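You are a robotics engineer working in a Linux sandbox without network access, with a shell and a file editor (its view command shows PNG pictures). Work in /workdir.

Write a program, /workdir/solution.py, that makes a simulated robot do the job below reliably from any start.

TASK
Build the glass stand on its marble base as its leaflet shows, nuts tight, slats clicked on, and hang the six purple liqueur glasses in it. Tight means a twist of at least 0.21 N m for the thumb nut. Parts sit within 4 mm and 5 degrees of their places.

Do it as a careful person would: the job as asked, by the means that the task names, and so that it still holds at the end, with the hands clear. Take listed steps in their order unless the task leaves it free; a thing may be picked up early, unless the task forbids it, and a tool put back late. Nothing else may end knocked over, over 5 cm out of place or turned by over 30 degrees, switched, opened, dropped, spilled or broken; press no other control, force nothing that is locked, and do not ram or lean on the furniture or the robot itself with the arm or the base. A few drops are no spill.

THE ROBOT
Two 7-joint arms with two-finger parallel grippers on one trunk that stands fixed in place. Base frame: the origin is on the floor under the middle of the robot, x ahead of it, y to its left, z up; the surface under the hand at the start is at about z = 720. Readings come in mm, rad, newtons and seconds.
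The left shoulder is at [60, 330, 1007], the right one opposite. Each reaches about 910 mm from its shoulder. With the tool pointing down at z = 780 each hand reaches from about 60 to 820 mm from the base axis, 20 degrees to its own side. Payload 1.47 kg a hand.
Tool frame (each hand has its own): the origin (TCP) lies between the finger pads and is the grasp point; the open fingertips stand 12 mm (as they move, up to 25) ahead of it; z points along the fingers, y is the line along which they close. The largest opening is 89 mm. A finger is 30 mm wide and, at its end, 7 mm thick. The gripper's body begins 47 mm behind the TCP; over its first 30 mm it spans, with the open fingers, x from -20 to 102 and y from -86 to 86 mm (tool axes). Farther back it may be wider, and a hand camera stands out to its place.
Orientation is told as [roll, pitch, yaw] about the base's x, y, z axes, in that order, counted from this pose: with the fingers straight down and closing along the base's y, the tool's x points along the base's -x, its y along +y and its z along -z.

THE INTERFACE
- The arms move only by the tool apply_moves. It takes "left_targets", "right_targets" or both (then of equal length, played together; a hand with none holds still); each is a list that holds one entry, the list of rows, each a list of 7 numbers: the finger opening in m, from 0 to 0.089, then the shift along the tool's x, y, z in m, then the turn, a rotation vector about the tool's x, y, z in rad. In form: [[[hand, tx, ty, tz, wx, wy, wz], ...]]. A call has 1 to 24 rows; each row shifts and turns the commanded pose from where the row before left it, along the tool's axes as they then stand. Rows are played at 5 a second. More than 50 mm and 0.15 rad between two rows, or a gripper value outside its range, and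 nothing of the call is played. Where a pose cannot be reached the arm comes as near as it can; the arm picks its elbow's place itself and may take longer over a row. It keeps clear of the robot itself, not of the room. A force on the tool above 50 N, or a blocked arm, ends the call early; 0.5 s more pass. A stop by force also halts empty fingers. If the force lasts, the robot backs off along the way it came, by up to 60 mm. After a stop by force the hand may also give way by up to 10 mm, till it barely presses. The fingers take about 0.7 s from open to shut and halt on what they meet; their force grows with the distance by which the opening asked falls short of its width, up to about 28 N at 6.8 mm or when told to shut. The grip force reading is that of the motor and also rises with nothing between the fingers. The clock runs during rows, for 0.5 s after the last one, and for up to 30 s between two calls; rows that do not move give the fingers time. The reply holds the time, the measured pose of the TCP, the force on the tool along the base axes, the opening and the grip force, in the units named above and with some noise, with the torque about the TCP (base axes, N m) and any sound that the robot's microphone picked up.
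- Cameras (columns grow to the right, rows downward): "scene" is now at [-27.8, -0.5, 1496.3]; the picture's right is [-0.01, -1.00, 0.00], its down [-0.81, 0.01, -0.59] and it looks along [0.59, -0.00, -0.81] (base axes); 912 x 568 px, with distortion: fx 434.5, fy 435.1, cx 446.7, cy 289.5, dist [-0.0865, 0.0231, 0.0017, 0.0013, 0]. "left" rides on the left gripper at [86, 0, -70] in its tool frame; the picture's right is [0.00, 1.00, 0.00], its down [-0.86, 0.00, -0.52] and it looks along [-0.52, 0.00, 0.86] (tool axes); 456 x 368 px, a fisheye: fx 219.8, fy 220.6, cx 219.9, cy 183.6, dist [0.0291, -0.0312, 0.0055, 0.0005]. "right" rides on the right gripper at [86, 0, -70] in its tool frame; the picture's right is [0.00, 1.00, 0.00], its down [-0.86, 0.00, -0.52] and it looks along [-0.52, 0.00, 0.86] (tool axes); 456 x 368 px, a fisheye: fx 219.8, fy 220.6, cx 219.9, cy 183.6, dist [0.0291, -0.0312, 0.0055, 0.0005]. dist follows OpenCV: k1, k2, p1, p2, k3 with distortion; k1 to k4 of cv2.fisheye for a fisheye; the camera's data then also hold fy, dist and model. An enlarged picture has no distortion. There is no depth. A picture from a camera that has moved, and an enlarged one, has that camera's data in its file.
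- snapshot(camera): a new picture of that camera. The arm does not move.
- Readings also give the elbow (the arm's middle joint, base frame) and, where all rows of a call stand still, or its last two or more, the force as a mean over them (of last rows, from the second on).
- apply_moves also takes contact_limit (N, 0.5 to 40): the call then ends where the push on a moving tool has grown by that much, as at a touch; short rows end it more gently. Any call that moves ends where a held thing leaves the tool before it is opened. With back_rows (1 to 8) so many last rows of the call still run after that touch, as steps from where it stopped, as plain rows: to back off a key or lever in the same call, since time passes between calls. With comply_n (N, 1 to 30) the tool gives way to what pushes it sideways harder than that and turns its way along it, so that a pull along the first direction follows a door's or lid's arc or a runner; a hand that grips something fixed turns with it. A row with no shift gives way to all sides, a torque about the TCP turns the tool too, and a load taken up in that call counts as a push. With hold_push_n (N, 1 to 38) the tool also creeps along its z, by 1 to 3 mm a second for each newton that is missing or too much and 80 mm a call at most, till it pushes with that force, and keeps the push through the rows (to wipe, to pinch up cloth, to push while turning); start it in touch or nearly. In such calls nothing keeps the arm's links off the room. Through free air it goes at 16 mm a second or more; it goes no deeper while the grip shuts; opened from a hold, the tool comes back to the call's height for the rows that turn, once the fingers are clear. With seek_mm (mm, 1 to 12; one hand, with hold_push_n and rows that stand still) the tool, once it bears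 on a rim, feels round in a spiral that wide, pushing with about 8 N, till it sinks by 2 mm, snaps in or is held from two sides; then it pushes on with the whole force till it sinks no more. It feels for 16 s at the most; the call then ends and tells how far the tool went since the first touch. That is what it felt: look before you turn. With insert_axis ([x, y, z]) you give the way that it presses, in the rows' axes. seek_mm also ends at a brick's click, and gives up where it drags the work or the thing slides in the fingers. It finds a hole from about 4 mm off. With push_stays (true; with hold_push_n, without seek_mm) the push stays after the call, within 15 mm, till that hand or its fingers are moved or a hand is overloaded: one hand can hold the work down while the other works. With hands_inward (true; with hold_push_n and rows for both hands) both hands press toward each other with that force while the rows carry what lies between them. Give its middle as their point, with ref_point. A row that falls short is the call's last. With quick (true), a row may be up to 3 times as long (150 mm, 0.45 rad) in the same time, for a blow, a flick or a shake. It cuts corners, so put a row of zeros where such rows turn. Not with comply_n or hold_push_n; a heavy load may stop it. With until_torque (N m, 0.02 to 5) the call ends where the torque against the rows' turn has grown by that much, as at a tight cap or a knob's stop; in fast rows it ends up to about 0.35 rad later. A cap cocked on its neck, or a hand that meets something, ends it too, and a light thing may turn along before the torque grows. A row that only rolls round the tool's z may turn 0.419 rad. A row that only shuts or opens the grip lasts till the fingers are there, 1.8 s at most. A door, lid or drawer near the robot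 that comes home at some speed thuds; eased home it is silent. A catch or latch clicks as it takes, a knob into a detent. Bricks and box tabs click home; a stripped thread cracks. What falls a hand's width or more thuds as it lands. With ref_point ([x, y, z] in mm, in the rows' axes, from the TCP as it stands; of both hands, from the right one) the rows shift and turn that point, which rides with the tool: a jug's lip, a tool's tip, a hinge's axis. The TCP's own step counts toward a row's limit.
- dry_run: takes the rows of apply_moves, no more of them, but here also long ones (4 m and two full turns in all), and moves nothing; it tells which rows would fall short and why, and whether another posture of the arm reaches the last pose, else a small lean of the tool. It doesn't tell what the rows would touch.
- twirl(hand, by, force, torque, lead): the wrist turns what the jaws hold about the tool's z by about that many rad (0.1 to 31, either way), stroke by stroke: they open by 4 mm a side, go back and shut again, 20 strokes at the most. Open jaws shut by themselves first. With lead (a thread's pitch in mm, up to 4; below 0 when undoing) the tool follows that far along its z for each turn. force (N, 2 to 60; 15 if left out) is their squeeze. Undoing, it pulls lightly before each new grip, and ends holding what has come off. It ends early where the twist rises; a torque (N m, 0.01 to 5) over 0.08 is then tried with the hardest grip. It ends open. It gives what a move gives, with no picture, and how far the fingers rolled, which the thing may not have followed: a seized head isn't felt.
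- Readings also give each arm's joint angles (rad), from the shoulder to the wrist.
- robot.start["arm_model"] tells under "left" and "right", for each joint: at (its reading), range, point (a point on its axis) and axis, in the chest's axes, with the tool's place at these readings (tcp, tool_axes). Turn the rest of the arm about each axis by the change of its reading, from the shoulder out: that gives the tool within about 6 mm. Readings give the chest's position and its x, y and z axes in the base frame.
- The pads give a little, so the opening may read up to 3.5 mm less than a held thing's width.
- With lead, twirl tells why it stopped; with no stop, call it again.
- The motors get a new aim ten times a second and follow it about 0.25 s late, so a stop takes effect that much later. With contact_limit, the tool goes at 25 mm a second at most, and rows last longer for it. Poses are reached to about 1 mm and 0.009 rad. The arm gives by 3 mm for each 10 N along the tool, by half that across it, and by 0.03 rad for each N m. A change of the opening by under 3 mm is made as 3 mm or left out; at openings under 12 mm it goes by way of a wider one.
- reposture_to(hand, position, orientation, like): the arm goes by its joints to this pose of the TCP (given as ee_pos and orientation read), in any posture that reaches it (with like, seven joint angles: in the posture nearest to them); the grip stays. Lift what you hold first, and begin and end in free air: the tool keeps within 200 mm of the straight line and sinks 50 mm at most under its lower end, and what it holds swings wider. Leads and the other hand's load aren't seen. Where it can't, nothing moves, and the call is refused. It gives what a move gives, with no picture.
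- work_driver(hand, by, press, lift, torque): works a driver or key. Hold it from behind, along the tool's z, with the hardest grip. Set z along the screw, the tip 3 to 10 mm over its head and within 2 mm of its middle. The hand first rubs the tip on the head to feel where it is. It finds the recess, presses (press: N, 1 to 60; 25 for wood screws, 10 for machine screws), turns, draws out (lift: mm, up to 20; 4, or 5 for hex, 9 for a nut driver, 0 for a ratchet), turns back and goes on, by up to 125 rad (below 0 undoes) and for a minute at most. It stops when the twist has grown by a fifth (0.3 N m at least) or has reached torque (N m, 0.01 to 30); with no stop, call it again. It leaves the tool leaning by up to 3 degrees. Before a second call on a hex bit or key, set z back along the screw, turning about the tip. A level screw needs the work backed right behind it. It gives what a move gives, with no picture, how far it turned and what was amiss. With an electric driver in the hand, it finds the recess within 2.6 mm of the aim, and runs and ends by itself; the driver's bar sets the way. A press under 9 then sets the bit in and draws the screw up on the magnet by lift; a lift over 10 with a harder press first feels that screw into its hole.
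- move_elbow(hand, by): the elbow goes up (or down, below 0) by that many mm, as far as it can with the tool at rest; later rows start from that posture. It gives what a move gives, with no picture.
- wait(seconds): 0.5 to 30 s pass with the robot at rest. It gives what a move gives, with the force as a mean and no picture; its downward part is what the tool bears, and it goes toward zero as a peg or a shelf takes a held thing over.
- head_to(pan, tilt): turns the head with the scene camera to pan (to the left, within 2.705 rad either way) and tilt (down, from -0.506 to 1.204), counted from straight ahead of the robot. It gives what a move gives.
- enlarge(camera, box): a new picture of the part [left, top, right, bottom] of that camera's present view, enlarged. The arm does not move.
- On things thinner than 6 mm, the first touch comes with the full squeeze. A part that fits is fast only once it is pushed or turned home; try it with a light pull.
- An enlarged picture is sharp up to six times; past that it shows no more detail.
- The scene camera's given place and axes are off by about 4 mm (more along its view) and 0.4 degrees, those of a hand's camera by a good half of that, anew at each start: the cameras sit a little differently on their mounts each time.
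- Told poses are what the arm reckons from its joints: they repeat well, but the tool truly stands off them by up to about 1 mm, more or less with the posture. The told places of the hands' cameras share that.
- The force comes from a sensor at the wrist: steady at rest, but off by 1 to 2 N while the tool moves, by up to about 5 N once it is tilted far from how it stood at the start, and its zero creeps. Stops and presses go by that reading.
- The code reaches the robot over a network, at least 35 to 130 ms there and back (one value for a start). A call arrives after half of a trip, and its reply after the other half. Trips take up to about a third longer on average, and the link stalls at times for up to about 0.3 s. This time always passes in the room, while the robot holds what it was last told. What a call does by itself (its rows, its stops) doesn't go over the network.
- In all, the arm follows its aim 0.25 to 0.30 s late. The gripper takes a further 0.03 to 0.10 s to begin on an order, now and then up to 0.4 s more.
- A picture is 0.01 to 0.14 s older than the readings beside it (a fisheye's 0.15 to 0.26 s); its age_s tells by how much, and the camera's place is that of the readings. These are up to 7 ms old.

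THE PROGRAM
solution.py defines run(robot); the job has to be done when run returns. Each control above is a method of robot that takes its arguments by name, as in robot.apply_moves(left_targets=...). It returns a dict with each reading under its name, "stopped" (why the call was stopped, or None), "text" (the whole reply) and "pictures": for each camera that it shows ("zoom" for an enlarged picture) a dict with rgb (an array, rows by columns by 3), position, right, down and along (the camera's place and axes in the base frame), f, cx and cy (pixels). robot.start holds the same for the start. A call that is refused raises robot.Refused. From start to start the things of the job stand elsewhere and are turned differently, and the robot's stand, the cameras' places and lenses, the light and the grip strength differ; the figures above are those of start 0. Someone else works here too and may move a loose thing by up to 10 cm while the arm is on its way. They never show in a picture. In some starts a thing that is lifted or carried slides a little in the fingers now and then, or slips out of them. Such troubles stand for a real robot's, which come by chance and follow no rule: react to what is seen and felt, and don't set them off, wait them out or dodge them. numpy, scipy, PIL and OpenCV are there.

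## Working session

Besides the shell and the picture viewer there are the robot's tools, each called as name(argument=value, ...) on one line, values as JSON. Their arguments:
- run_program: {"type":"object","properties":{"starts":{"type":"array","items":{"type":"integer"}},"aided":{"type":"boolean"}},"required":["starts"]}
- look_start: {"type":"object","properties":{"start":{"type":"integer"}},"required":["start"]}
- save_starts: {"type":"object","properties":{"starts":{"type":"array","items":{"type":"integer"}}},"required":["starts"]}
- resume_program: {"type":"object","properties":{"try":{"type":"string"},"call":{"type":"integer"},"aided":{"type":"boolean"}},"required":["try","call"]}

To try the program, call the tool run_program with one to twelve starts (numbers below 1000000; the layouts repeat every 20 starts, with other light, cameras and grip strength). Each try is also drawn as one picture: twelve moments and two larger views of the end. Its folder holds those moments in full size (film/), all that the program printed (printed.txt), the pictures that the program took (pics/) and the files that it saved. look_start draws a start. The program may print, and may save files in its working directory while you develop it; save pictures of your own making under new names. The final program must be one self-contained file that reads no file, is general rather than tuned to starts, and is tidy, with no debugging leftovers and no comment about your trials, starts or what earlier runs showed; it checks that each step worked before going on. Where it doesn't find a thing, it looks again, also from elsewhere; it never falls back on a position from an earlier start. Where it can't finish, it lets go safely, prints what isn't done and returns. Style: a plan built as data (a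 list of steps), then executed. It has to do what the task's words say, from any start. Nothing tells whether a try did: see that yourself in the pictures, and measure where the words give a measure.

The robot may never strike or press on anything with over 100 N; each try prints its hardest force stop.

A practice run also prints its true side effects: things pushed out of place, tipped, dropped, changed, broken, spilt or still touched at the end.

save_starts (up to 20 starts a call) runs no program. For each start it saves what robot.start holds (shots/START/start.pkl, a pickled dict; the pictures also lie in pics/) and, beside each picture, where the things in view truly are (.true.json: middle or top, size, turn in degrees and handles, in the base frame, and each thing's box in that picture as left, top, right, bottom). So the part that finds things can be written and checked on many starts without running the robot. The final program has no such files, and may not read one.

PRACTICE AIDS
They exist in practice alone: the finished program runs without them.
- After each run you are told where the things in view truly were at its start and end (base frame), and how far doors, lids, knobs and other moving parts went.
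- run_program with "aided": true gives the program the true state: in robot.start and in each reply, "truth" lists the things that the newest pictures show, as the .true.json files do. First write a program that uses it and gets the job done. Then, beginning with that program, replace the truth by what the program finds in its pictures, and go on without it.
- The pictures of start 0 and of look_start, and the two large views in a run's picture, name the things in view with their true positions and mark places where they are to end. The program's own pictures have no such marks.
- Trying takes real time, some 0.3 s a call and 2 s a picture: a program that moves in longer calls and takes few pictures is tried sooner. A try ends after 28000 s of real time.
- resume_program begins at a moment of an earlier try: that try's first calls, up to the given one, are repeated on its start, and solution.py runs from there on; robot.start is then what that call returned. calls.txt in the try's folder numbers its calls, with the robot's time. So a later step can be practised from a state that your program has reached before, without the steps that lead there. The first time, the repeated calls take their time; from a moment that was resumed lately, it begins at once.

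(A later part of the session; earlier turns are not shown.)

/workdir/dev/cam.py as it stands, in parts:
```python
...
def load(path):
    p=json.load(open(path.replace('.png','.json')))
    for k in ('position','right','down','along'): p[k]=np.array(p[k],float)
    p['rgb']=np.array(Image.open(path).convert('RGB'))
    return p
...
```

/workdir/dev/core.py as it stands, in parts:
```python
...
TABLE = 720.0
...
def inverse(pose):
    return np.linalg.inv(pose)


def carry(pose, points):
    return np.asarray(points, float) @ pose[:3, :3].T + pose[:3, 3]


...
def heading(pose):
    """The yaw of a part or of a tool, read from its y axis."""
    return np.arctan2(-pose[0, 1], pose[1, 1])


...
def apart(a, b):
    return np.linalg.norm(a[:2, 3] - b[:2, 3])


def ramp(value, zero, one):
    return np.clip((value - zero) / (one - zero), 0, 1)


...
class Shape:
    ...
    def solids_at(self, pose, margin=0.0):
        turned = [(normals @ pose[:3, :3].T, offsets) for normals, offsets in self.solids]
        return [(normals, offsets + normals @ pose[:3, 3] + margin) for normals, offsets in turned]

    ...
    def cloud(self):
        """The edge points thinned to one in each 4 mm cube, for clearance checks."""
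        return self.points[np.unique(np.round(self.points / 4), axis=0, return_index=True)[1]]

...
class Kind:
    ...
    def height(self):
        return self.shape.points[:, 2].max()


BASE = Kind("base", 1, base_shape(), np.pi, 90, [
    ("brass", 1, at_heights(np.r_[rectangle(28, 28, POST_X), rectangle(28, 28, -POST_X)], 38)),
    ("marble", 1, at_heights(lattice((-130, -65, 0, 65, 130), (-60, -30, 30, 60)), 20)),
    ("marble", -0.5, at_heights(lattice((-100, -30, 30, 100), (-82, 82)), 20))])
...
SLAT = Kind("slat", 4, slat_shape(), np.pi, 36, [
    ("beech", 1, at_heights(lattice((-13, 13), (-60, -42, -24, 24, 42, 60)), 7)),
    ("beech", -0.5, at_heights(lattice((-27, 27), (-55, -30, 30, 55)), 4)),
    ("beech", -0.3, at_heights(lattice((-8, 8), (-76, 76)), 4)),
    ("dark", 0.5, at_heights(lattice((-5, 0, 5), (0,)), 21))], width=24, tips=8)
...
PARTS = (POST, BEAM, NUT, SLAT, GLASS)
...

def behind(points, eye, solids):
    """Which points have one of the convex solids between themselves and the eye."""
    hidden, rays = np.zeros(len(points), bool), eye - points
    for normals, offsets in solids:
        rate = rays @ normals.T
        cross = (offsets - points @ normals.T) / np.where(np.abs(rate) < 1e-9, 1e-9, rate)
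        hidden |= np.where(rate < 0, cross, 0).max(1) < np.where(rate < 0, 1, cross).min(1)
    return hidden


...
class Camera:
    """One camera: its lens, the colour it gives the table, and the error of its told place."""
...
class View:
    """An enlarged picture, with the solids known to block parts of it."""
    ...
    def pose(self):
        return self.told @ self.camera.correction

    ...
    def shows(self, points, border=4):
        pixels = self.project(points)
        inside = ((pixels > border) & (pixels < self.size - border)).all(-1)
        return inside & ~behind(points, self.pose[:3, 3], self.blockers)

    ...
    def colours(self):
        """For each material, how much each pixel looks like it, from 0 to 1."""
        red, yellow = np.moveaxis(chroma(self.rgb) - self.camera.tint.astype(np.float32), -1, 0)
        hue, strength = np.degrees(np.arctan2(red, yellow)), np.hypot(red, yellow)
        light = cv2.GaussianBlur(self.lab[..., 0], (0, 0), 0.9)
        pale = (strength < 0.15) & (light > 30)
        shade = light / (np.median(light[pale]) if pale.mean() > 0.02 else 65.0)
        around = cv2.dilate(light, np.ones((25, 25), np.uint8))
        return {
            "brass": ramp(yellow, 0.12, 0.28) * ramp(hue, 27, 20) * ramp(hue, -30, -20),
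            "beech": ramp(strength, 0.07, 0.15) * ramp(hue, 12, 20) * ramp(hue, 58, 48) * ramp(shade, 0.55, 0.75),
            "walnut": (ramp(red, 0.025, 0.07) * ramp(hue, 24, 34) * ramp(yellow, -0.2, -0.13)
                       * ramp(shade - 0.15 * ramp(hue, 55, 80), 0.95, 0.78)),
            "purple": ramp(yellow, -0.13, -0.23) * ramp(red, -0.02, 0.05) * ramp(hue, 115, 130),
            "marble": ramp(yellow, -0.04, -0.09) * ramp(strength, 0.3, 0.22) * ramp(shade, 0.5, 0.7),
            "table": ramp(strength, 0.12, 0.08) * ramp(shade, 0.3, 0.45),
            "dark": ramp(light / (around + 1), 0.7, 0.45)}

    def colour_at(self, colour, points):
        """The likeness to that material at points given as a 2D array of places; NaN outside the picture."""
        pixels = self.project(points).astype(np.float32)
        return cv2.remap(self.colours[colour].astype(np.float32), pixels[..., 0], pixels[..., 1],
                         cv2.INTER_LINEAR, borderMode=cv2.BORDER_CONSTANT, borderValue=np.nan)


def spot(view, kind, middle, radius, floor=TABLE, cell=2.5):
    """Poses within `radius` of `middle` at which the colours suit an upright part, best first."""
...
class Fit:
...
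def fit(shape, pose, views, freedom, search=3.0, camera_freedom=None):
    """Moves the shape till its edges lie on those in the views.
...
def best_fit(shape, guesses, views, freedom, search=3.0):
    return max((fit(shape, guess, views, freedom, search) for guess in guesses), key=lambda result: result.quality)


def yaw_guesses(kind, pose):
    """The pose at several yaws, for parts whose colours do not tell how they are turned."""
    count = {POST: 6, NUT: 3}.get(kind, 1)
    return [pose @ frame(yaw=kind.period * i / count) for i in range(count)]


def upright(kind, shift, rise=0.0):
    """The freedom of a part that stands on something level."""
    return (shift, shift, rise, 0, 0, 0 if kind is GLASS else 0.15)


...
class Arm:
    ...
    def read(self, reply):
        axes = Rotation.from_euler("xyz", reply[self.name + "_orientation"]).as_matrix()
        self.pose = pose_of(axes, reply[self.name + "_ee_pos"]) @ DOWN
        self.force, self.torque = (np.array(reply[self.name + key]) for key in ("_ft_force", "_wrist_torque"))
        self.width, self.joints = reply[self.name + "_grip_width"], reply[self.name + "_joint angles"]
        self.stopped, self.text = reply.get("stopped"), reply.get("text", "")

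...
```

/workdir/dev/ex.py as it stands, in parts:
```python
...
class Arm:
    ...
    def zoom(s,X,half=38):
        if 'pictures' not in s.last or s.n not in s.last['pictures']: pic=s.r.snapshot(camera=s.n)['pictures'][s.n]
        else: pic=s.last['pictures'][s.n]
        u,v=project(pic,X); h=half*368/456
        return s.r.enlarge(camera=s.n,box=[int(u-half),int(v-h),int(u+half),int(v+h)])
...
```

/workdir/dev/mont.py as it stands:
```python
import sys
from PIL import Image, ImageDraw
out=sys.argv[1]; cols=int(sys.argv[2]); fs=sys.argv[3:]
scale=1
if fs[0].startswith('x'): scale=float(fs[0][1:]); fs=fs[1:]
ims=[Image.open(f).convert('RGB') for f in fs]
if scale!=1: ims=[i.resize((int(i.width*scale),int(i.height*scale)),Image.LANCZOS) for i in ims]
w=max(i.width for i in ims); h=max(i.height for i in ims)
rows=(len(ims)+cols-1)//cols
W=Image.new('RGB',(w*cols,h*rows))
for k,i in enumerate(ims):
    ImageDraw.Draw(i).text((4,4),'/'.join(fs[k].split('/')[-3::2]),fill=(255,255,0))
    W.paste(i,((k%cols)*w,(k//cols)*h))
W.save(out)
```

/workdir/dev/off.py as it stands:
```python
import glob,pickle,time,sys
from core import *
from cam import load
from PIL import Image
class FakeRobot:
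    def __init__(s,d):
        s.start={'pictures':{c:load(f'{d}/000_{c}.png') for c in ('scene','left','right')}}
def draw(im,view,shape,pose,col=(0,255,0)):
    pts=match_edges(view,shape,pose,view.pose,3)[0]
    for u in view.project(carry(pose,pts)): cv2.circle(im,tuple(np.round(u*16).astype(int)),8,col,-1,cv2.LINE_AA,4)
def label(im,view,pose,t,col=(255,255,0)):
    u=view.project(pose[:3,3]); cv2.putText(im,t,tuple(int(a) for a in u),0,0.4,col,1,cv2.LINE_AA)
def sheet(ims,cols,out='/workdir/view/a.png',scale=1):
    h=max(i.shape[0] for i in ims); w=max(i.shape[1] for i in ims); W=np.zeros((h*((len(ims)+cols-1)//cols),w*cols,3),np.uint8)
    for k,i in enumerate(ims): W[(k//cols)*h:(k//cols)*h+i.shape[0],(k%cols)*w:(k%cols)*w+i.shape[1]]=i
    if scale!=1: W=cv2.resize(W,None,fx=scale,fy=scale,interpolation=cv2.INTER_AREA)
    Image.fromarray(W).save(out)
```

```bash
cd /workdir; cat runs/016_start10/printed.txt | cut -c1-400 | head -30 ; python dev/mont.py view/a.png 5 x0.85 $(ls runs/016_start10/d0*.jpg)
```

```text
park left (329.7 479.3 997.6 | 0.002 -0.005 1.302) F [-0.2 -0.3 -0.3] T [ 0.05 -0.04  0.  ] w 88.9 |  | 
[-0.099, -0.623, -0.33, 2.478, -0.201, 1.262, -2.15]
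park right (329.2 -480.0 1000.6 | 0.002 -0.001 -1.304) F [0.2 0.2 0.1] T [-0.03  0.03  0.  ] w 88.9 |  | 
[-2.56, 0.922, 2.354, 2.426, -0.6, 1.482, -1.742]
base (624.1 -23.4 720.0 | 0.000 0.000 0.026)
post ['(547.4 257.5 720.0 | 0.000 0.000 1.446)', '(561.9 212.2 720.0 | 0.000 0.000 1.473)'] [0.88, 0.8, 0.5]
beam ['(567.9 -158.0 720.0 | 0.000 0.000 -0.002)'] [0.94, 0.69]
nut ['(749.5 140.4 720.0 | 0.000 0.000 0.171)', '(407.0 149.7 720.0 | 0.000 0.000 0.324)'] [0.96, 0.91, 0.41]
slat ['(622.1 -259.2 720.0 | 0.000 0.000 -0.004)', '(549.0 -263.4 720.0 | 0.000 0.000 0.088)', '(431.6 -285.1 720.0 | 0.000 0.000 2.022)', '(923.7 -200.8 720.0 | 0.000 0.000 0.457)'] [0.95, 0.94, 0.92, 0.39, 0.38]
glass ['(576.3 165.4 720.0 | 0.000 0.000 -0.000)', '(413.4 64.7 720.0 | 0.000 0.000 -0.000)', '(673.3 161.9 720.0 | 0.000 0.000 -0.000)', '(511.7 184.0 720.0 | 0.000 0.000 -0.000)', '(616.0 108.3 720.0 | 0.000 0.000 -0.000)', '(476.8 91.6 720.0 | 0.000 0.000 -0.000)'] [0.73, 0.66, 0.64, 0.63, 0.59, 0.5, 0.44]
cal0 (626.7 -18.7 720.0 | 0.000 0.000 0.032) 0.41811353165448717
cal1 (626.3 -16.7 720.0 | 0.000 0.000 0.030) 0.40581890879818794 [ 2.66 -0.58 -2.74] [-3.24  0.39 -1.12]
cal2 (626.3 -16.7 720.0 | 0.000 0.000 0.029) 0.40834975222332687 [ 2.77 -0.68 -2.84] [-3.55  0.04 -1.37]
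    (508.2 -20.2 720.0 | 0.000 0.000 0.030) 0.6160077105891447
    (508.4 -20.2 720.0 | 0.000 0.000 0.024) 0.2524302463100301
    (508.2 -19.7 720.0 | 0.000 0.000 0.020) 0.16833803778735576
    (508.3 -20.2 720.0 | 0.000 0.000 0.029) 0.5706741442502442
grip left (507.7 -20.1 767.0 | 0.002 0.000 0.028) F [ 0.1 -1.4 -0.3] T [ 0.12  0.   -0.04] w 31.9 |  | 
pull left (503.9 -17.8 767.3 | 0.000 -0.014 0.033) F [ 9.5 -2.6 -0.1] T [ 0.1  -0.23 -0.13] w 31.9 |  | 
pull left (495.3 -16.7 767.3 | 0.001 -0.014 0.035) F [ 9.9 -0.1 -0.1] T [ 0.27 -0.22 -0.08] w 31.9 |  | 
pull left (484.9 -16.7 767.2 | 0.001 -0.014 0.035) F [9.9 0.7 0.2] T [-0.26 -0.32 -0.19] w 31.9 |  | 
pull left (473.8 -16.8 767.3 | 0.000 -0.012 0.035) F [ 7.7  0.7 -0.2] T [ 0.33 -0.31  0.09] w 31.9 |  | 
pull left (463.6 -16.6 767.4 | 0.001 -0.014 0.033) F [10.3 -0.4 -0.6] T [-0.06 -0.34 -0.14] w 31.9 |  | 
pull left (454.0 -16.8 767.3 | 0.000 -0.012 0.035) F [ 8.4  0.9 -0.4] T [ 0.11 -0.3   0.02] w 31.9 |  | 
pull left (443.8 -17.2 767.7 | 0.000 -0.012 0.035) F [ 9.   0.  -0.4] T [ 0.19 -0.24 -0.08] w 31.9 |  | 
open left (443.8 -17.2 767.7 | 0.002 -0.011 0.035) F [-0.3 -0.4 -0.4] T [ 0.07 -0.05 -0.01] w 43.7 |  | 
(626.3 -16.7 720.0 | 0.000 0.000 0.029) (566.0 -13.7 720.0 | 0.000 0.000 0.029) 0.5488164953668369
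880 720 655.0847273444863 left hand would fall short: row 1 (row 1: the arm is stretched; short by 7.0 mm and 0.017 rad; no clear posture reaches the last pose from here; it does with the tool turned by [-0.07, -0.244, 0.0] rad about the base axes)
910 715 656.3695605373546 left hand would fall short: row 1 (row 1: the arm is stretched; short by 9.0 mm and 0.017 rad; no clear posture reaches the last pose from here; it does with the tool turned by [-0.07, -0.244, 0.0] rad about the base axes)
930 710 656.3962218050924 left hand would fall short: row 1 (row 1: the arm is stretched; short by 9.0 mm and 0.017 rad; no clear posture reaches the last pose from here; it does with the tool turned by [-0.07, -0.244, 0.0] rad about the base axes)
```

View /workdir/runs/016_start10/film.png

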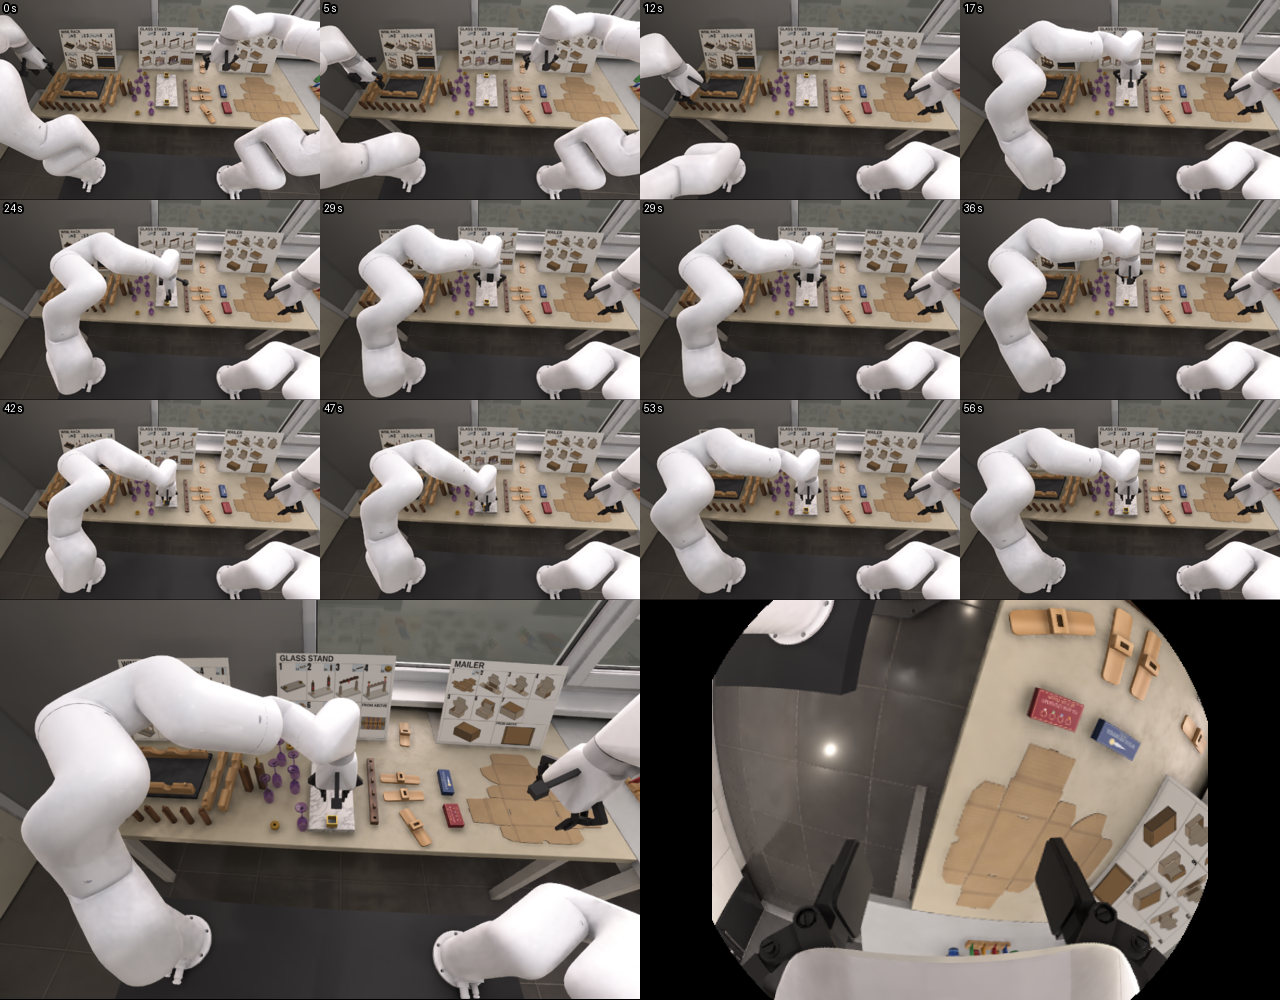

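```bash
cd /workdir; python dev/mont.py view/b.png 4 $(ls runs/016_start10/d0*.jpg|head -4); python dev/mont.py view/c.png 2 $(ls runs/016_start10/pics/*zoom.png|head -3|tail -2); python - <<'EOF'
from PIL import Image
a,b=Image.open('/workdir/view/b.png'),Image.open('/workdir/view/c.png')
W=Image.new('RGB',(max(a.width,b.width),a.height+b.height)); W.paste(a,(0,0)); W.paste(b,(0,a.height)); W.save('/workdir/view/a.png')
EOF
```

```text
(no output)
```

View /workdir/view/a.png

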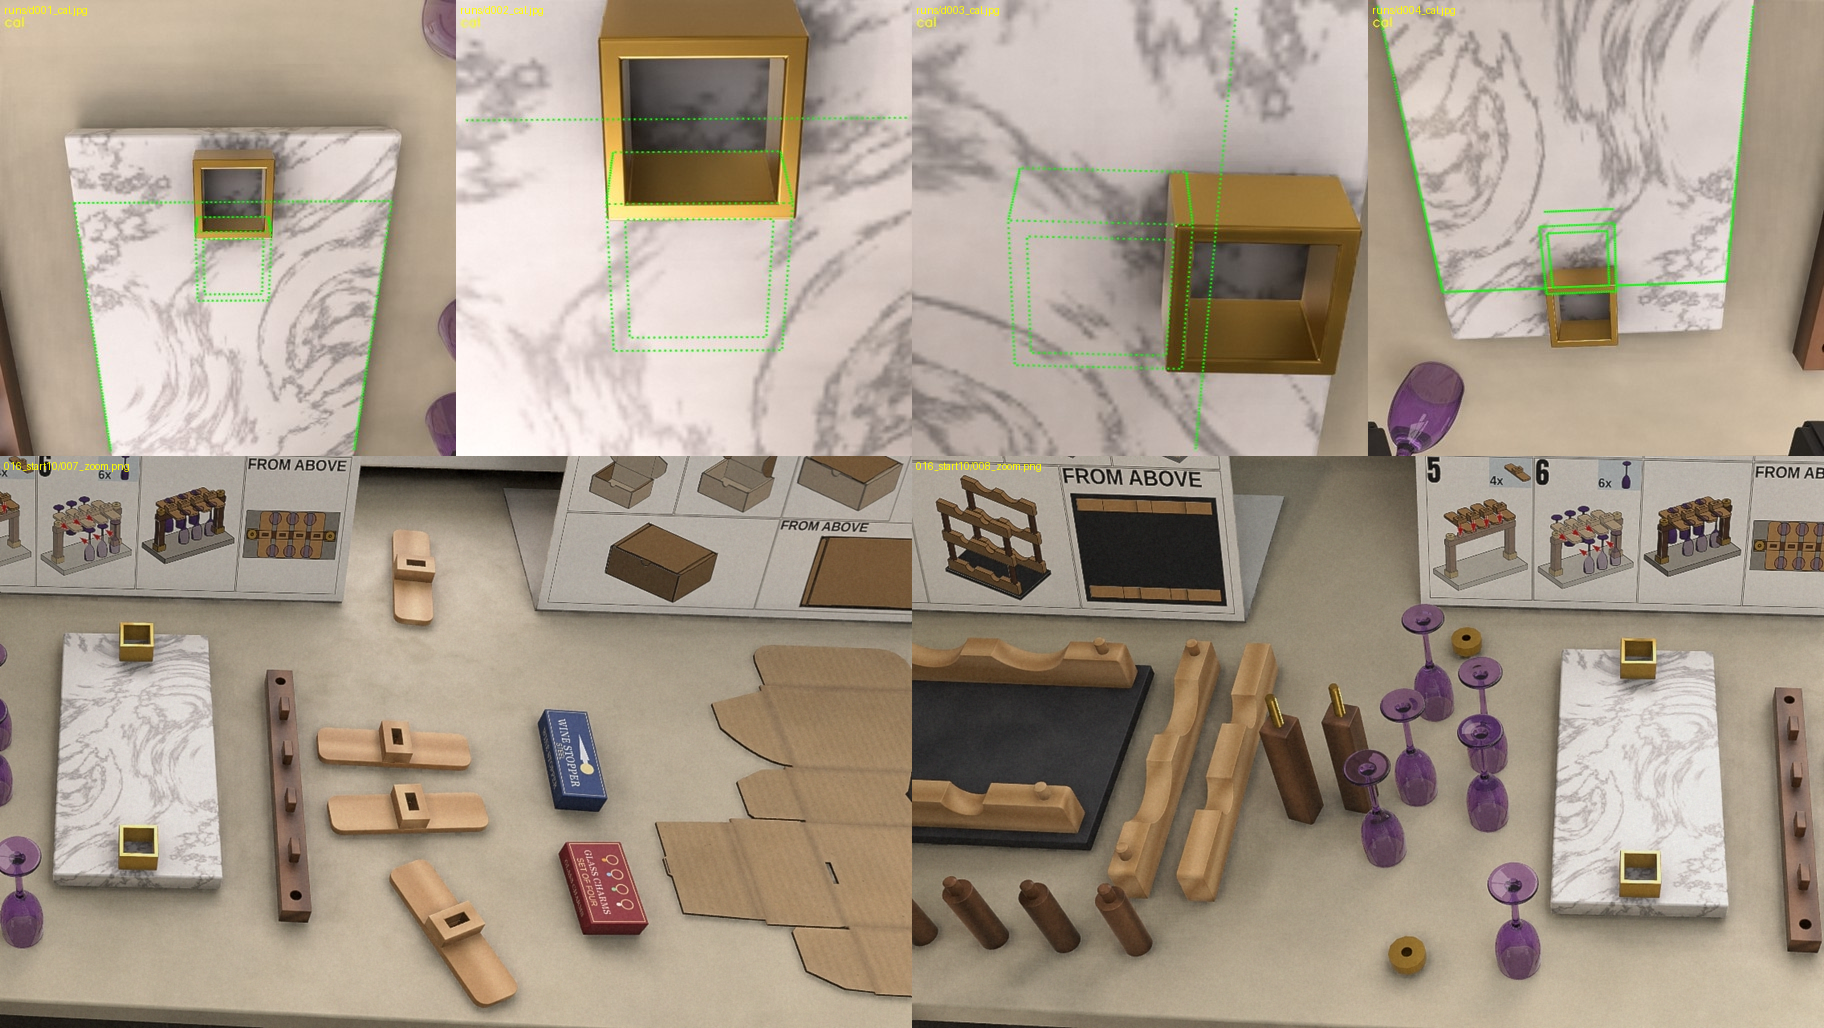

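```bash
cd /workdir/dev; cat > t4.py <<'EOF'
from off import *
np.set_printoptions(precision=2,suppress=True,linewidth=170)
d='../runs/016_start10/pics'
rb=FakeRobot(d); C={n:Camera(rb,n) for n in ('scene','left','right')}; print(C['scene'].tint)
f=sorted(glob.glob(d+'/*zoom.png'))
v=View(load(f[0]),C['scene'])
for g in spot(v,BASE,(520,50),300,cell=4):
    r=fit(BASE.shape,g,[v],upright(BASE,5,3),5); print(g[:2,3],heading(g),r.pose[:3,3],heading(r.pose),r.quality)
v2=View(load(f[1]),C['scene'])
for g in spot(v2,SLAT,(620,-20),480):
    r=fit(SLAT.shape,g,[v2],upright(SLAT,4),3); print(g[:2,3],heading(g),r.pose[:3,3],heading(r.pose),r.quality)
g=lambda a:(np.repeat(a[...,None],3,2)*255).astype(np.uint8)
sheet([v.rgb,g(v.colours['brass']),g(v.colours['marble']),g(v2.colours['beech'])],2)
EOF
python t4.py
```

```text
[0.08 0.14]
[592. -30.] 0.06981317007977318 [597.06 -28.   721.07] 0.06636219826306378 0.5672674900346777
[620. -26.] 0.06981317007977318 [624.12 -23.45 719.79] 0.02560130326560638 0.6727050215405784
[564. -26.] 0.03490658503988659 [567.99 -25.07 718.81] 0.02870143464479076 0.6270314886811419
[668. -22.] 0.03490658503988659 [666.41 -22.35 718.63] 0.027745609738906794 0.5480061091405501
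[ 432.5 -285. ] 2.007128639793479 [ 431.61 -285.14  720.  ] 2.0216707713351676 0.9134913127550327
[ 547.5 -262.5] 0.0 [ 549.02 -263.39  720.  ] 0.08771272543474141 0.9398569905799451
[ 622.5 -260. ] 0.0 [ 622.07 -259.19  720.  ] -0.00402898678829106 0.9470585706193706
[ 587.5 -242.5] 1.0471975511965976 [ 588.83 -242.28  720.  ] 1.029899682618761 0.3385732251700927
[ 412.5 -282.5] 2.356194490192345 [ 412.57 -282.68  720.  ] 2.315626523133061 0.2921294275694567
[ 547.5 -247.5] 0.0 [ 546.04 -247.16  720.  ] 0.02804134395323225 0.4108231980840036
[ 590.  -257.5] 1.0471975511965976 [ 590.75 -257.81  720.  ] 1.0532620408194788 0.3210769746200681
[ 512.5 -245. ] 2.0943951023931953 [ 511.58 -243.62  720.  ] 2.0777307143935655 0.3656343696461018
[ 517.5 -265. ] 1.658062789394613 [ 517.69 -264.7   720.  ] 1.6568952139277642 0.3227699186011681
[ 587.5 -290. ] 1.658062789394613 [ 590.34 -289.66  720.  ] 1.6340267035171026 0.2982136168422431
[ 587.5 -280. ] 1.0471975511965976 [ 587.02 -279.79  720.  ] 1.028375819486195 0.27416382668664113
```

View /workdir/view/a.png

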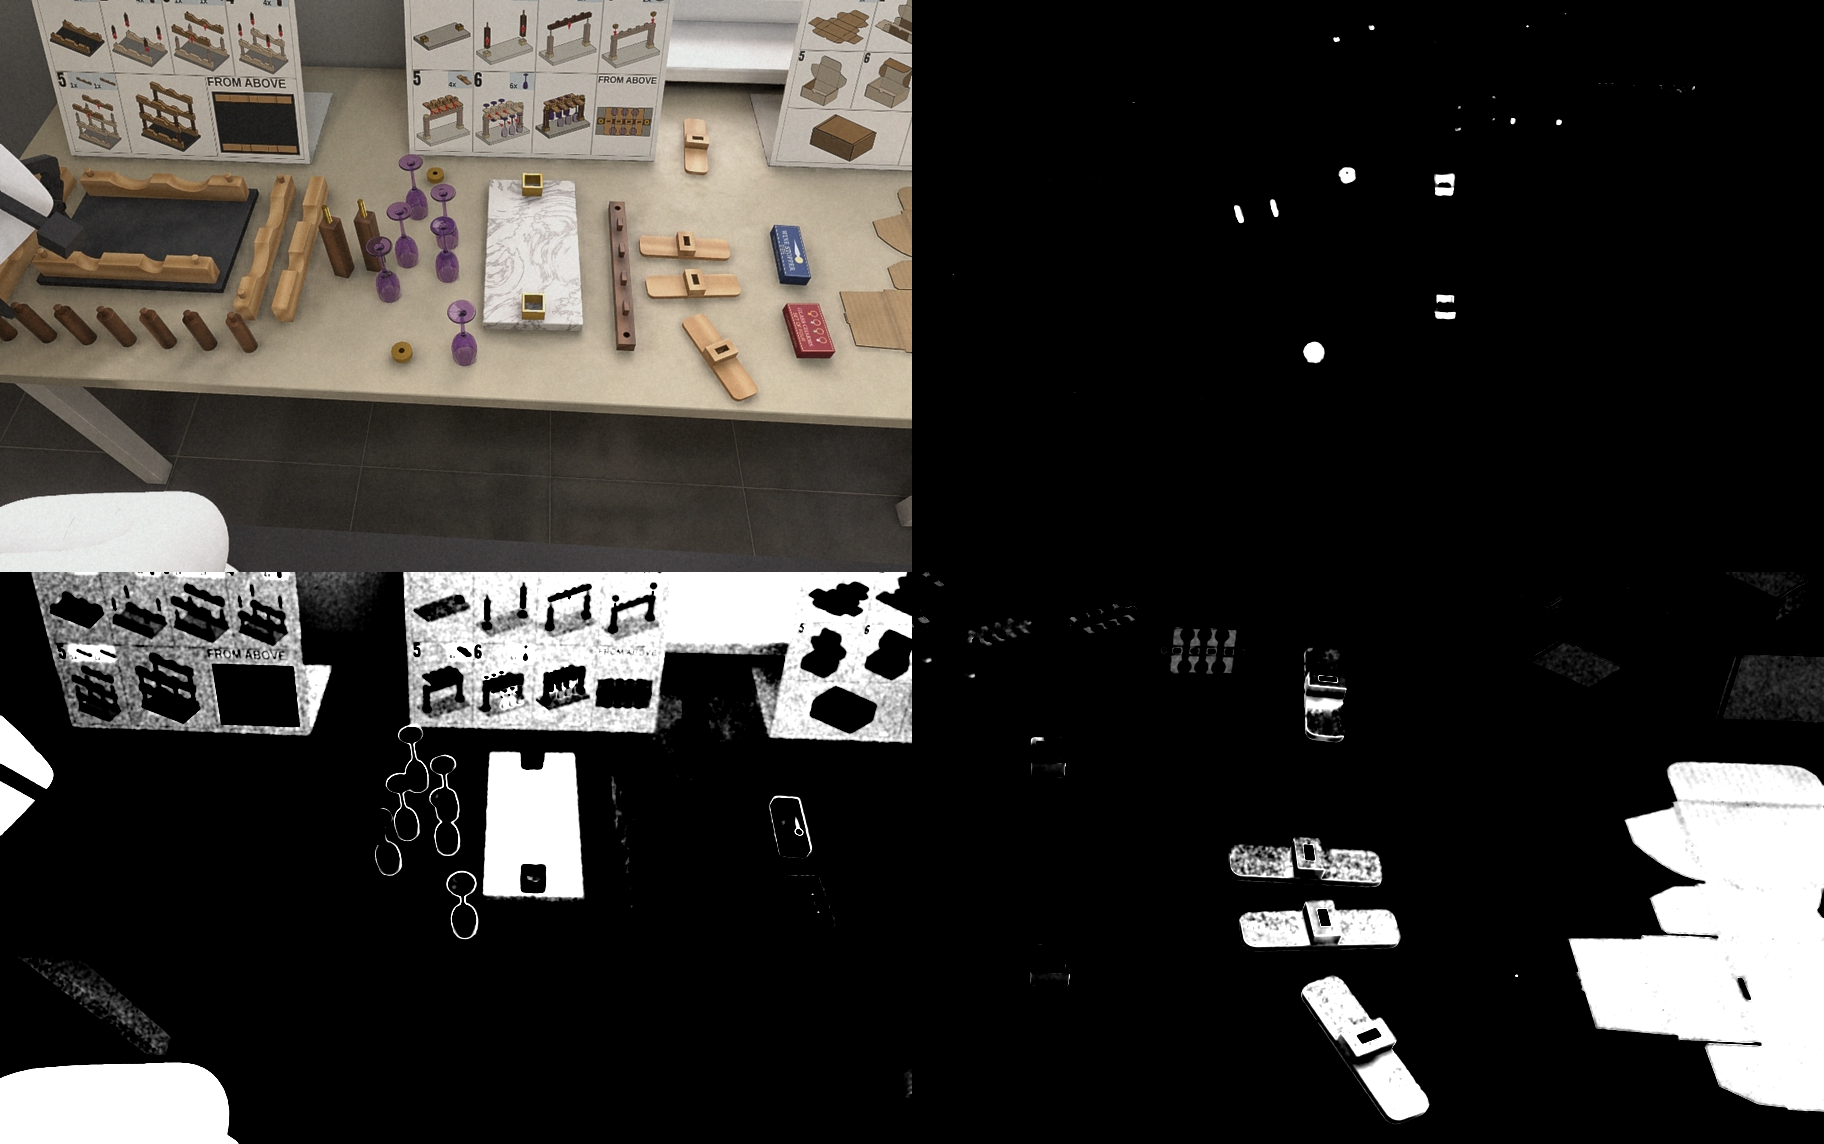

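```bash
cd /workdir; python - <<'EOF'
p='src/b_vision.py'; s=open(p).read()
s=s.replace('''            "beech": ramp(strength, 0.07, 0.15) * ramp(hue, 12, 20) * ramp(hue, 58, 48) * ramp(shade, 0.55, 0.75),
''','''            "beech": (ramp(red, 0.02, 0.06) * ramp(hue, 12, 20) * ramp(yellow, -0.12, -0.07)
                      * ramp(shade - 0.25 * ramp(hue, 48, 70), 0.55, 0.72)),
''')
s=s.replace('''def yaw_guesses(''','''def likeness(view, kind, pose):
    """How well the colours in the view suit the part at this pose, from 0 to 1."""
    score = total = 0.0
    for colour, weight, points in kind.probes:
        points = carry(pose, points)
        points = points[view.shows(points, 1)]
        if len(points):
            score += weight * view.colour_at(colour, points[None]).mean()
            total += max(weight, 0)
    return max(0.0, score / total) if total else 0.0


def find(view, kind, middle, radius, floor=TABLE):
    """The upright parts of this kind that the view shows near `middle`, surest first."""
    found = []
    for guess in spot(view, kind, middle, radius, floor):
        result = best_fit(kind.shape, yaw_guesses(kind, guess), [view], upright(kind, 4), 3 + kind.radius / 30)
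        result = fit(kind.shape, result.pose, [view], upright(kind, 2), 2)
        found.append(Fit(result.pose, result.quality * np.sqrt(likeness(view, kind, result.pose)), result.points))
    return distinct(kind, found)


def distinct(kind, found):
    """Drops each find that would take up the same room as a surer one."""
    kept = []
    for result in sorted(found, key=lambda result: -result.quality):
        if all(gap(carry(result.pose, kind.shape.cloud), kind.shape.solids_at(other.pose)) > -1 for other in kept):
            kept.append(result)
    return kept


def yaw_guesses(''')
open(p,'w').write(s)
p='src/a_geometry.py'; s=open(p).read()
s=s.replace('''        return self.shape.points[:, 2].max()
''','''        return self.shape.points[:, 2].max()

    @property
    def radius(self):
        return np.linalg.norm(self.shape.cloud[:, :2], axis=1).max()
''')
s=s.replace('''def behind(points''','''def gap(points, solids):
    """About how far the points keep from the convex solids; below 0 where one is inside."""
    if not len(points):
        return np.inf
    return min(((points @ normals.T - offsets).max(1).min() for normals, offsets in solids), default=np.inf)


def behind(points''')
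open(p,'w').write(s)
EOF
sed -i 's/if all(gap(carry(result.pose, kind.shape.cloud), kind.shape.solids_at(other.pose)) > -1 for other in kept):/cloud = carry(result.pose, kind.shape.cloud)\n        if all(gap(cloud, kind.shape.solids_at(other.pose)) > 0.5 for other in kept):/' src/b_vision.py
cat src/*.py > dev/core.py; cd dev; cat > t5.py <<'EOF'
from off import *
from multiprocessing import Pool
np.set_printoptions(precision=2,suppress=True,linewidth=200)
def one(s):
    rb=FakeRobot(f'../data/{s}'); C={n:Camera(rb,n) for n in ('scene','left','right')}
    f=sorted(glob.glob(f'../data/{s}/*zoom.png'))
    V=[View(load(x),C[n]) for x,n in zip(f,['scene']*3+['left']*2+['right']*2)]
    t=time.time(); B=find(V[0],BASE,(520,50),300); b=B[0]
    out=f'{s} base {b.pose[:2,3]} {[round(r.quality,2) for r in B]} {time.time()-t:.1f}\n'; res={}
    for k in PARTS:
        F=[[r for r in find(v,k,b.pose[:2,3],420) if r.points>20 and (np.abs(carry(inverse(b.pose),r.pose[:3,3])[:2])>(145,72)).any()] for v in V]
        A=distinct(k,sum(F,[])); res[k.name]=[r.pose for r in A[:k.count]]
        out+=f'   {k.name:6}'
        for j,Fv in enumerate(F):
            good=[max([r.quality for r in Fv if apart(r.pose,a.pose)<12]+[0]) if V[j].shows(carry(a.pose,k.shape.cloud)).mean()>0.9 else None for a in A[:k.count]]
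            bad=max([r.quality for r in Fv if all(apart(r.pose,a.pose)>12 for a in A[:k.count])]+[0])
            good=[g for g in good if g is not None]
            out+=' | %s /%2d'%(('%2d'%(100*min(good)) if good else '--'),100*bad)
        out+='\n'
    res['base']=b.pose
    return out,res
if __name__=='__main__':
    R=Pool(2).map(one,range(20)); print(''.join(r[0] for r in R)); pickle.dump([r[1] for r in R],open('layouts.pkl','wb'))
EOF
export OMP_NUM_THREADS=1 OPENBLAS_NUM_THREADS=1; time python t5.py
```

```text
0 base [565.04  -4.1 ] [np.float32(0.89)] 0.3
   post   |  0 /86 |  0 /90 | -- /23 |  0 /89 | 85 /48 | -- /35 | -- /50
   beam   | 89 /29 | 82 /22 | 91 / 0 | -- /26 | -- /30 | -- / 0 | -- / 0
   nut    | 71 / 0 | 68 /45 | 88 /49 | 88 / 0 | 84 /24 | -- / 0 | -- / 0
   slat   | 90 /25 | -- /39 | 85 / 0 | -- /34 | -- /31 | 75 / 0 | 90 / 0
   glass  | 66 / 0 | 63 / 0 | 61 /36 | 66 /34 | 72 /22 | -- / 0 | -- / 0
1 base [387.54  71.64] [np.float32(0.92)] 0.2
   post   | 78 /35 | 73 /24 | 72 /33 | -- /21 | 91 /28 | -- /58 | -- /62
   beam   | 91 /26 | 89 /21 | 90 / 0 | -- /39 | -- /27 | -- /80 | -- /90
   nut    | 87 /39 | 91 /40 | 89 /40 |  0 /27 |  0 /83 | -- / 0 | -- / 0
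   slat   |  0 /86 |  0 /80 |  0 /82 | -- /28 | -- /23 | 70 / 0 | 88 /74
   glass  | 68 / 0 | 63 /28 | 64 /30 | 73 / 0 | 71 /22 | -- / 0 | -- / 0
2 base [420.46  78.36] [np.float32(0.98)] 0.2
   post   |  0 /90 |  0 /86 |  0 /90 | -- /66 | 86 /62 | -- /39 | -- /81
   beam   | 93 /29 | 93 /23 | 94 /25 | -- /33 | -- /25 | 73 / 0 | -- / 0
   nut    | 80 /45 | 81 /41 | 80 /44 |  0 /65 |  0 /67 | 86 / 0 | -- / 0
   slat   | 78 /22 | -- /26 | 80 /30 | -- /30 | -- /28 | 90 / 0 | 73 / 0
   glass  | 67 / 0 | 62 / 0 | 67 /19 | 57 /39 | 53 /32 | -- / 0 | -- / 0
3 base [466.57 -37.78] [np.float32(0.9)] 0.3
   post   |  0 /91 |  0 /81 |  0 /90 | 89 /88 |  0 /88 | -- /41 | -- /43
   beam   | 91 /26 | -- /23 | 90 /31 | -- /37 | -- /31 | -- / 0 | -- / 0
   nut    | 80 /51 | 81 /45 | 81 /49 | 86 /26 | -- /22 | -- / 0 | -- / 0
   slat   | 89 /20 | -- /30 | 89 / 0 | -- /25 | -- /39 | 68 / 0 | 77 / 0
   glass  | 78 /24 | 66 /22 | 70 /24 | 65 /35 | 85 / 0 | -- / 0 | -- / 0
4 base [464.27 143.75] [np.float32(0.89)] 0.2
   post   | 82 /53 |  0 /79 | 79 /79 | -- /51 | 86 /30 | -- /40 | -- /42
   beam   | 93 /31 | 94 /34 | 95 /28 | -- /22 | -- /32 | -- / 0 | -- / 0
   nut    | 93 /44 | 97 /44 | 95 /47 | 85 / 0 | 79 /30 | -- / 0 | -- / 0
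   slat   | 87 /20 | -- /31 | 88 /21 | -- /21 | -- /26 | 77 / 0 | 73 / 0
   glass  | 80 /23 | 70 /20 | 73 /22 | 66 /28 | 52 /66 | -- / 0 | -- / 0
5 base [516.91 -23.92] [np.float32(0.88)] 0.2
   post   |  0 /82 |  0 /82 | -- /18 | -- /25 | 80 /36 | -- /41 | -- /64
   beam   | 90 /27 | 94 / 0 | 93 / 0 | -- /22 | -- /28 | -- / 0 | 88 / 0
   nut    | 78 /53 | 90 /46 | 90 /52 | 72 / 0 | -- /22 | 79 / 0 | -- / 0
   slat   | 76 / 0 | -- /29 | 92 / 0 | -- /27 | -- /30 | 86 / 0 | 77 / 0
   glass  | 62 / 0 | 60 / 0 | 32 /13 | 66 /12 |  0 /83 | -- / 0 | -- / 0
6 base [486.98  32.48] [np.float32(0.97)] 0.2
   post   | 86 /27 |  0 /90 | 84 /21 | -- /22 | 78 /22 | -- /56 | -- /44
   beam   | 93 /38 | 93 /34 | 94 /34 | -- /45 | -- /23 | 89 / 0 | -- / 0
   nut    | 85 /54 | 92 /43 | 89 /48 | 73 / 0 | -- /19 | -- / 0 | -- / 0
   slat   | 81 / 0 | -- /32 | 85 / 0 | -- /19 | -- /29 | 75 / 0 | 74 /27
   glass  | 70 / 0 | 65 / 0 | 71 / 0 | 55 /34 | 50 / 0 | -- / 0 | -- / 0
7 base [485.44 -50.76] [np.float32(0.72)] 0.2
   post   |  0 /88 | 87 /87 |  0 /20 | 87 /86 | -- /72 | -- /76 | -- /47
   beam   | 69 /24 | 78 /21 | 92 / 0 | -- /19 | -- /21 | 80 / 0 | -- /19
   nut    |  0 /62 |  0 /55 |  0 /52 | 96 / 0 | -- / 0 | 81 / 0 | -- / 0
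   slat   |  0 /88 | -- /39 |  0 /80 | -- /29 | -- /30 | 77 / 0 | 89 / 0
   glass  | 62 /26 | 62 /25 | 64 /25 | 62 /49 | 49 /12 | -- / 0 | -- / 0
8 base [453.38  69.96] [np.float32(0.97)] 0.2
   post   | 79 /41 | 84 /41 | 81 /31 | 87 /71 | 73 /26 | -- / 0 | -- /37
   beam   | 91 /27 | 92 /20 | 91 /29 | -- /43 | -- /31 | -- / 0 | 86 / 0
   nut    | 81 /48 | 87 /46 | 87 /48 | 98 /33 | 82 /29 | -- / 0 | -- / 0
   slat   | 82 /26 | -- /32 | 85 / 0 | -- /28 | -- /29 | 62 / 0 |  0 / 0
   glass  | 72 /26 | 69 /21 | 72 /22 | 57 /42 | 51 / 0 | -- / 0 | -- / 0
9 base [486.63  11.46] [np.float32(0.79)] 0.2
   post   |  0 /89 | 78 /75 | 78 /15 |  0 /84 |  0 /72 | -- /46 | -- /82
   beam   | 76 / 0 | 65 / 0 | 66 / 0 | -- /45 | -- /20 | 90 / 0 | -- / 0
   nut    | 85 /51 | 91 /41 | 91 /44 | 83 / 0 | -- /15 | 77 / 0 | -- / 0
   slat   |  0 /91 | -- /31 |  0 /97 | -- /23 | -- /21 | 77 /91 |  0 /76
   glass  |  0 /78 |  0 /72 |  0 /74 | 74 /37 |  0 /77 | -- / 0 | -- / 0
10 base [599.29 -24.09] [np.float32(0.84)] 0.2
   post   |  0 /82 | 74 /34 | 75 /46 | 79 /55 | 90 /33 | -- /44 | -- /29
   beam   | 92 /27 | -- /29 | 92 /30 | -- /21 | -- /19 | -- / 0 | 93 / 0
   nut    | 83 /48 | 89 /48 | 88 /48 | 80 / 0 | 61 /27 | -- / 0 | -- / 0
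   slat   | 85 / 0 | -- /31 | 80 / 0 | -- /27 | -- /24 | 89 / 0 | 76 / 0
   glass  | 70 /23 | 45 /20 | 54 /22 | 58 / 0 | 75 /10 | -- / 0 | -- / 0
11 base [456.28 130.54] [np.float32(0.86)] 0.2
   post   |  0 /77 |  0 /76 |  0 /76 | -- /71 | 80 /39 | -- /38 | -- /84
   beam   | 90 /18 | 88 /23 | 90 /22 | -- /38 | -- /22 | 78 / 0 | -- / 0
   nut    | 93 /44 | 97 /36 | 95 /41 | 85 / 0 | 77 /25 | -- / 0 | -- / 0
   slat   | 85 /19 | -- /29 | 71 / 0 | -- /33 | -- /30 | 78 / 0 | 66 / 0
   glass  | 72 / 0 | 67 / 0 | 69 / 0 |  0 /77 | 49 /20 | -- / 0 | -- / 0
12 base [579.   -29.62] [np.float32(0.92)] 0.2
   post   | 71 /24 | 71 /81 | -- / 0 | -- /59 | 83 /28 | -- /38 | -- /20
   beam   | 87 /33 | 93 /32 | 92 /29 | -- /22 | -- /35 | -- / 0 | -- / 0
   nut    | 86 /47 | 90 /46 | -- /48 | 86 / 0 | 38 /28 | -- / 0 | -- / 0
   slat   | 87 /26 | -- /22 | 89 / 0 | -- /26 | -- /39 | 91 / 0 | 76 / 0
   glass  | 67 / 0 | 63 / 0 | 65 /18 | 67 /57 | 53 / 0 | -- / 0 | -- / 0
13 base [541.26 122.01] [np.float32(0.9)] 0.2
   post   | 74 /54 | 74 /48 | 74 /50 | -- /47 | 82 /33 | -- /43 | -- /32
   beam   | 94 /40 | 93 /21 | 94 /30 | -- /40 | -- /28 | 89 / 0 | -- / 0
   nut    | 84 / 0 | 92 /42 | 91 /45 | 88 / 0 | 80 /26 | -- / 0 | -- / 0
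   slat   | 87 /25 | -- /63 | 86 / 0 | -- /34 | -- /26 | 86 / 0 | 75 / 0
   glass  | 77 / 0 | 64 / 0 | 68 / 0 | 56 /18 | 67 /22 | -- / 0 | -- / 0
14 base [493.15  -5.98] [np.float32(0.86)] 0.2
   post   | 77 /31 | 80 /51 | 82 /38 | 83 /43 | -- /29 | -- / 0 | -- /63
   beam   | 89 /27 | -- /21 | 92 /27 | -- /26 | -- /26 | 65 / 0 | -- /27
   nut    | 86 /53 | 88 /48 | 89 /51 | 86 /22 | 95 / 0 | -- /43 | -- / 0
   slat   | 87 /31 | -- /26 | 90 /32 | -- /30 | -- /27 |  0 /90 |  0 /81
   glass  | 71 /17 | 43 /26 | 45 /18 | 59 /37 | 68 / 0 | -- / 0 | -- / 0
15 base [429.86  23.81] [np.float32(0.8)] 0.1
   post   |  0 /88 |  0 /83 |  0 /89 | -- /26 |  0 /92 | -- /46 | -- /61
   beam   | 87 /35 | 85 /28 | 87 /37 | -- /20 | -- /23 | -- / 0 | -- / 0
   nut    | 84 /45 | 84 / 0 | 93 /47 | 72 / 0 | -- /29 | -- / 0 | -- / 0
   slat   | 79 /20 | -- /28 | 82 / 0 | -- /28 | -- /21 | 86 / 0 | 91 / 0
   glass  | 65 /29 | 59 /29 | 63 /28 | 56 /28 | 15 /25 | -- / 0 | -- / 0
16 base [423.16 -19.98] [np.float32(0.78)] 0.2
   post   | 82 /33 | 80 /34 | -- /30 | 80 /62 | 75 /51 | -- /32 | -- /54
   beam   | 87 /28 | 88 /22 | 88 / 0 | -- /40 | -- /31 | 78 / 0 | -- /42
   nut    | 84 / 0 | 81 / 0 | 82 / 0 | 82 /23 | -- /28 | -- / 0 | -- / 0
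   slat   | 87 /32 | 92 /29 | 89 /28 | -- /26 | -- /33 | 87 / 0 | 82 /32
   glass  | 72 / 0 | 69 / 0 | 71 / 0 | 70 /35 | 60 /21 | -- / 0 | -- / 0
17 base [503.94  52.13] [np.float32(0.86)] 0.2
   post   |  0 /84 |  0 /87 |  0 /85 | -- /56 | 89 /30 | -- /44 | -- /37
   beam   | 80 /29 | 77 /25 | 76 /25 | -- /36 | -- /24 | -- / 0 | 81 / 0
   nut    | 85 /52 | 92 /43 | 89 /48 |  0 /40 |  0 /67 | -- / 0 | -- / 0
   slat   | 87 /34 | -- /33 | 88 /31 | -- /25 | -- /22 | 79 / 0 | 74 /40
   glass  |  0 /79 |  0 /75 |  0 /78 | 63 /45 |  0 /71 | -- / 0 | -- / 0
18 base [484.32 -10.68] [np.float32(0.69)] 0.2
   post   |  0 /83 |  0 /79 | -- / 0 | -- /57 | 82 /76 | -- /46 | -- /46
   beam   |  0 /88 |  0 /86 |  0 /85 | -- /19 | -- /36 | 91 / 0 | -- / 0
   nut    |  0 /86 |  0 /93 | -- /49 |  0 / 0 |  0 /84 | -- / 0 | -- / 0
   slat   |  0 /87 |  0 /90 |  0 /91 | -- /15 | -- /26 |  0 /92 |  0 /86
   glass  |  0 /76 |  0 /73 |  0 /38 |  0 /73 |  0 /73 | -- / 0 | -- / 0
19 base [457.06  87.98] [np.float32(0.83)] 0.2
   post   | 81 /32 | 74 /54 | 70 /31 | -- /33 | 71 /33 | -- /35 | -- / 0
   beam   | 92 /30 | -- /29 | 91 /29 | -- /23 | -- /22 | -- /20 | 61 / 0
   nut    | 59 /49 | 38 /46 | 61 /35 | 73 / 0 | -- /23 | -- / 0 | -- /37
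   slat   | 76 /22 | -- /32 | 76 /20 | -- /28 | -- /26 | 76 / 0 | 80 /31
   glass  | 77 /22 | 74 /16 | 77 /22 | -- / 0 | 19 /36 | -- /31 | -- / 0

real	1m24.356s
user	2m33.475s
sys	0m1.735s
```

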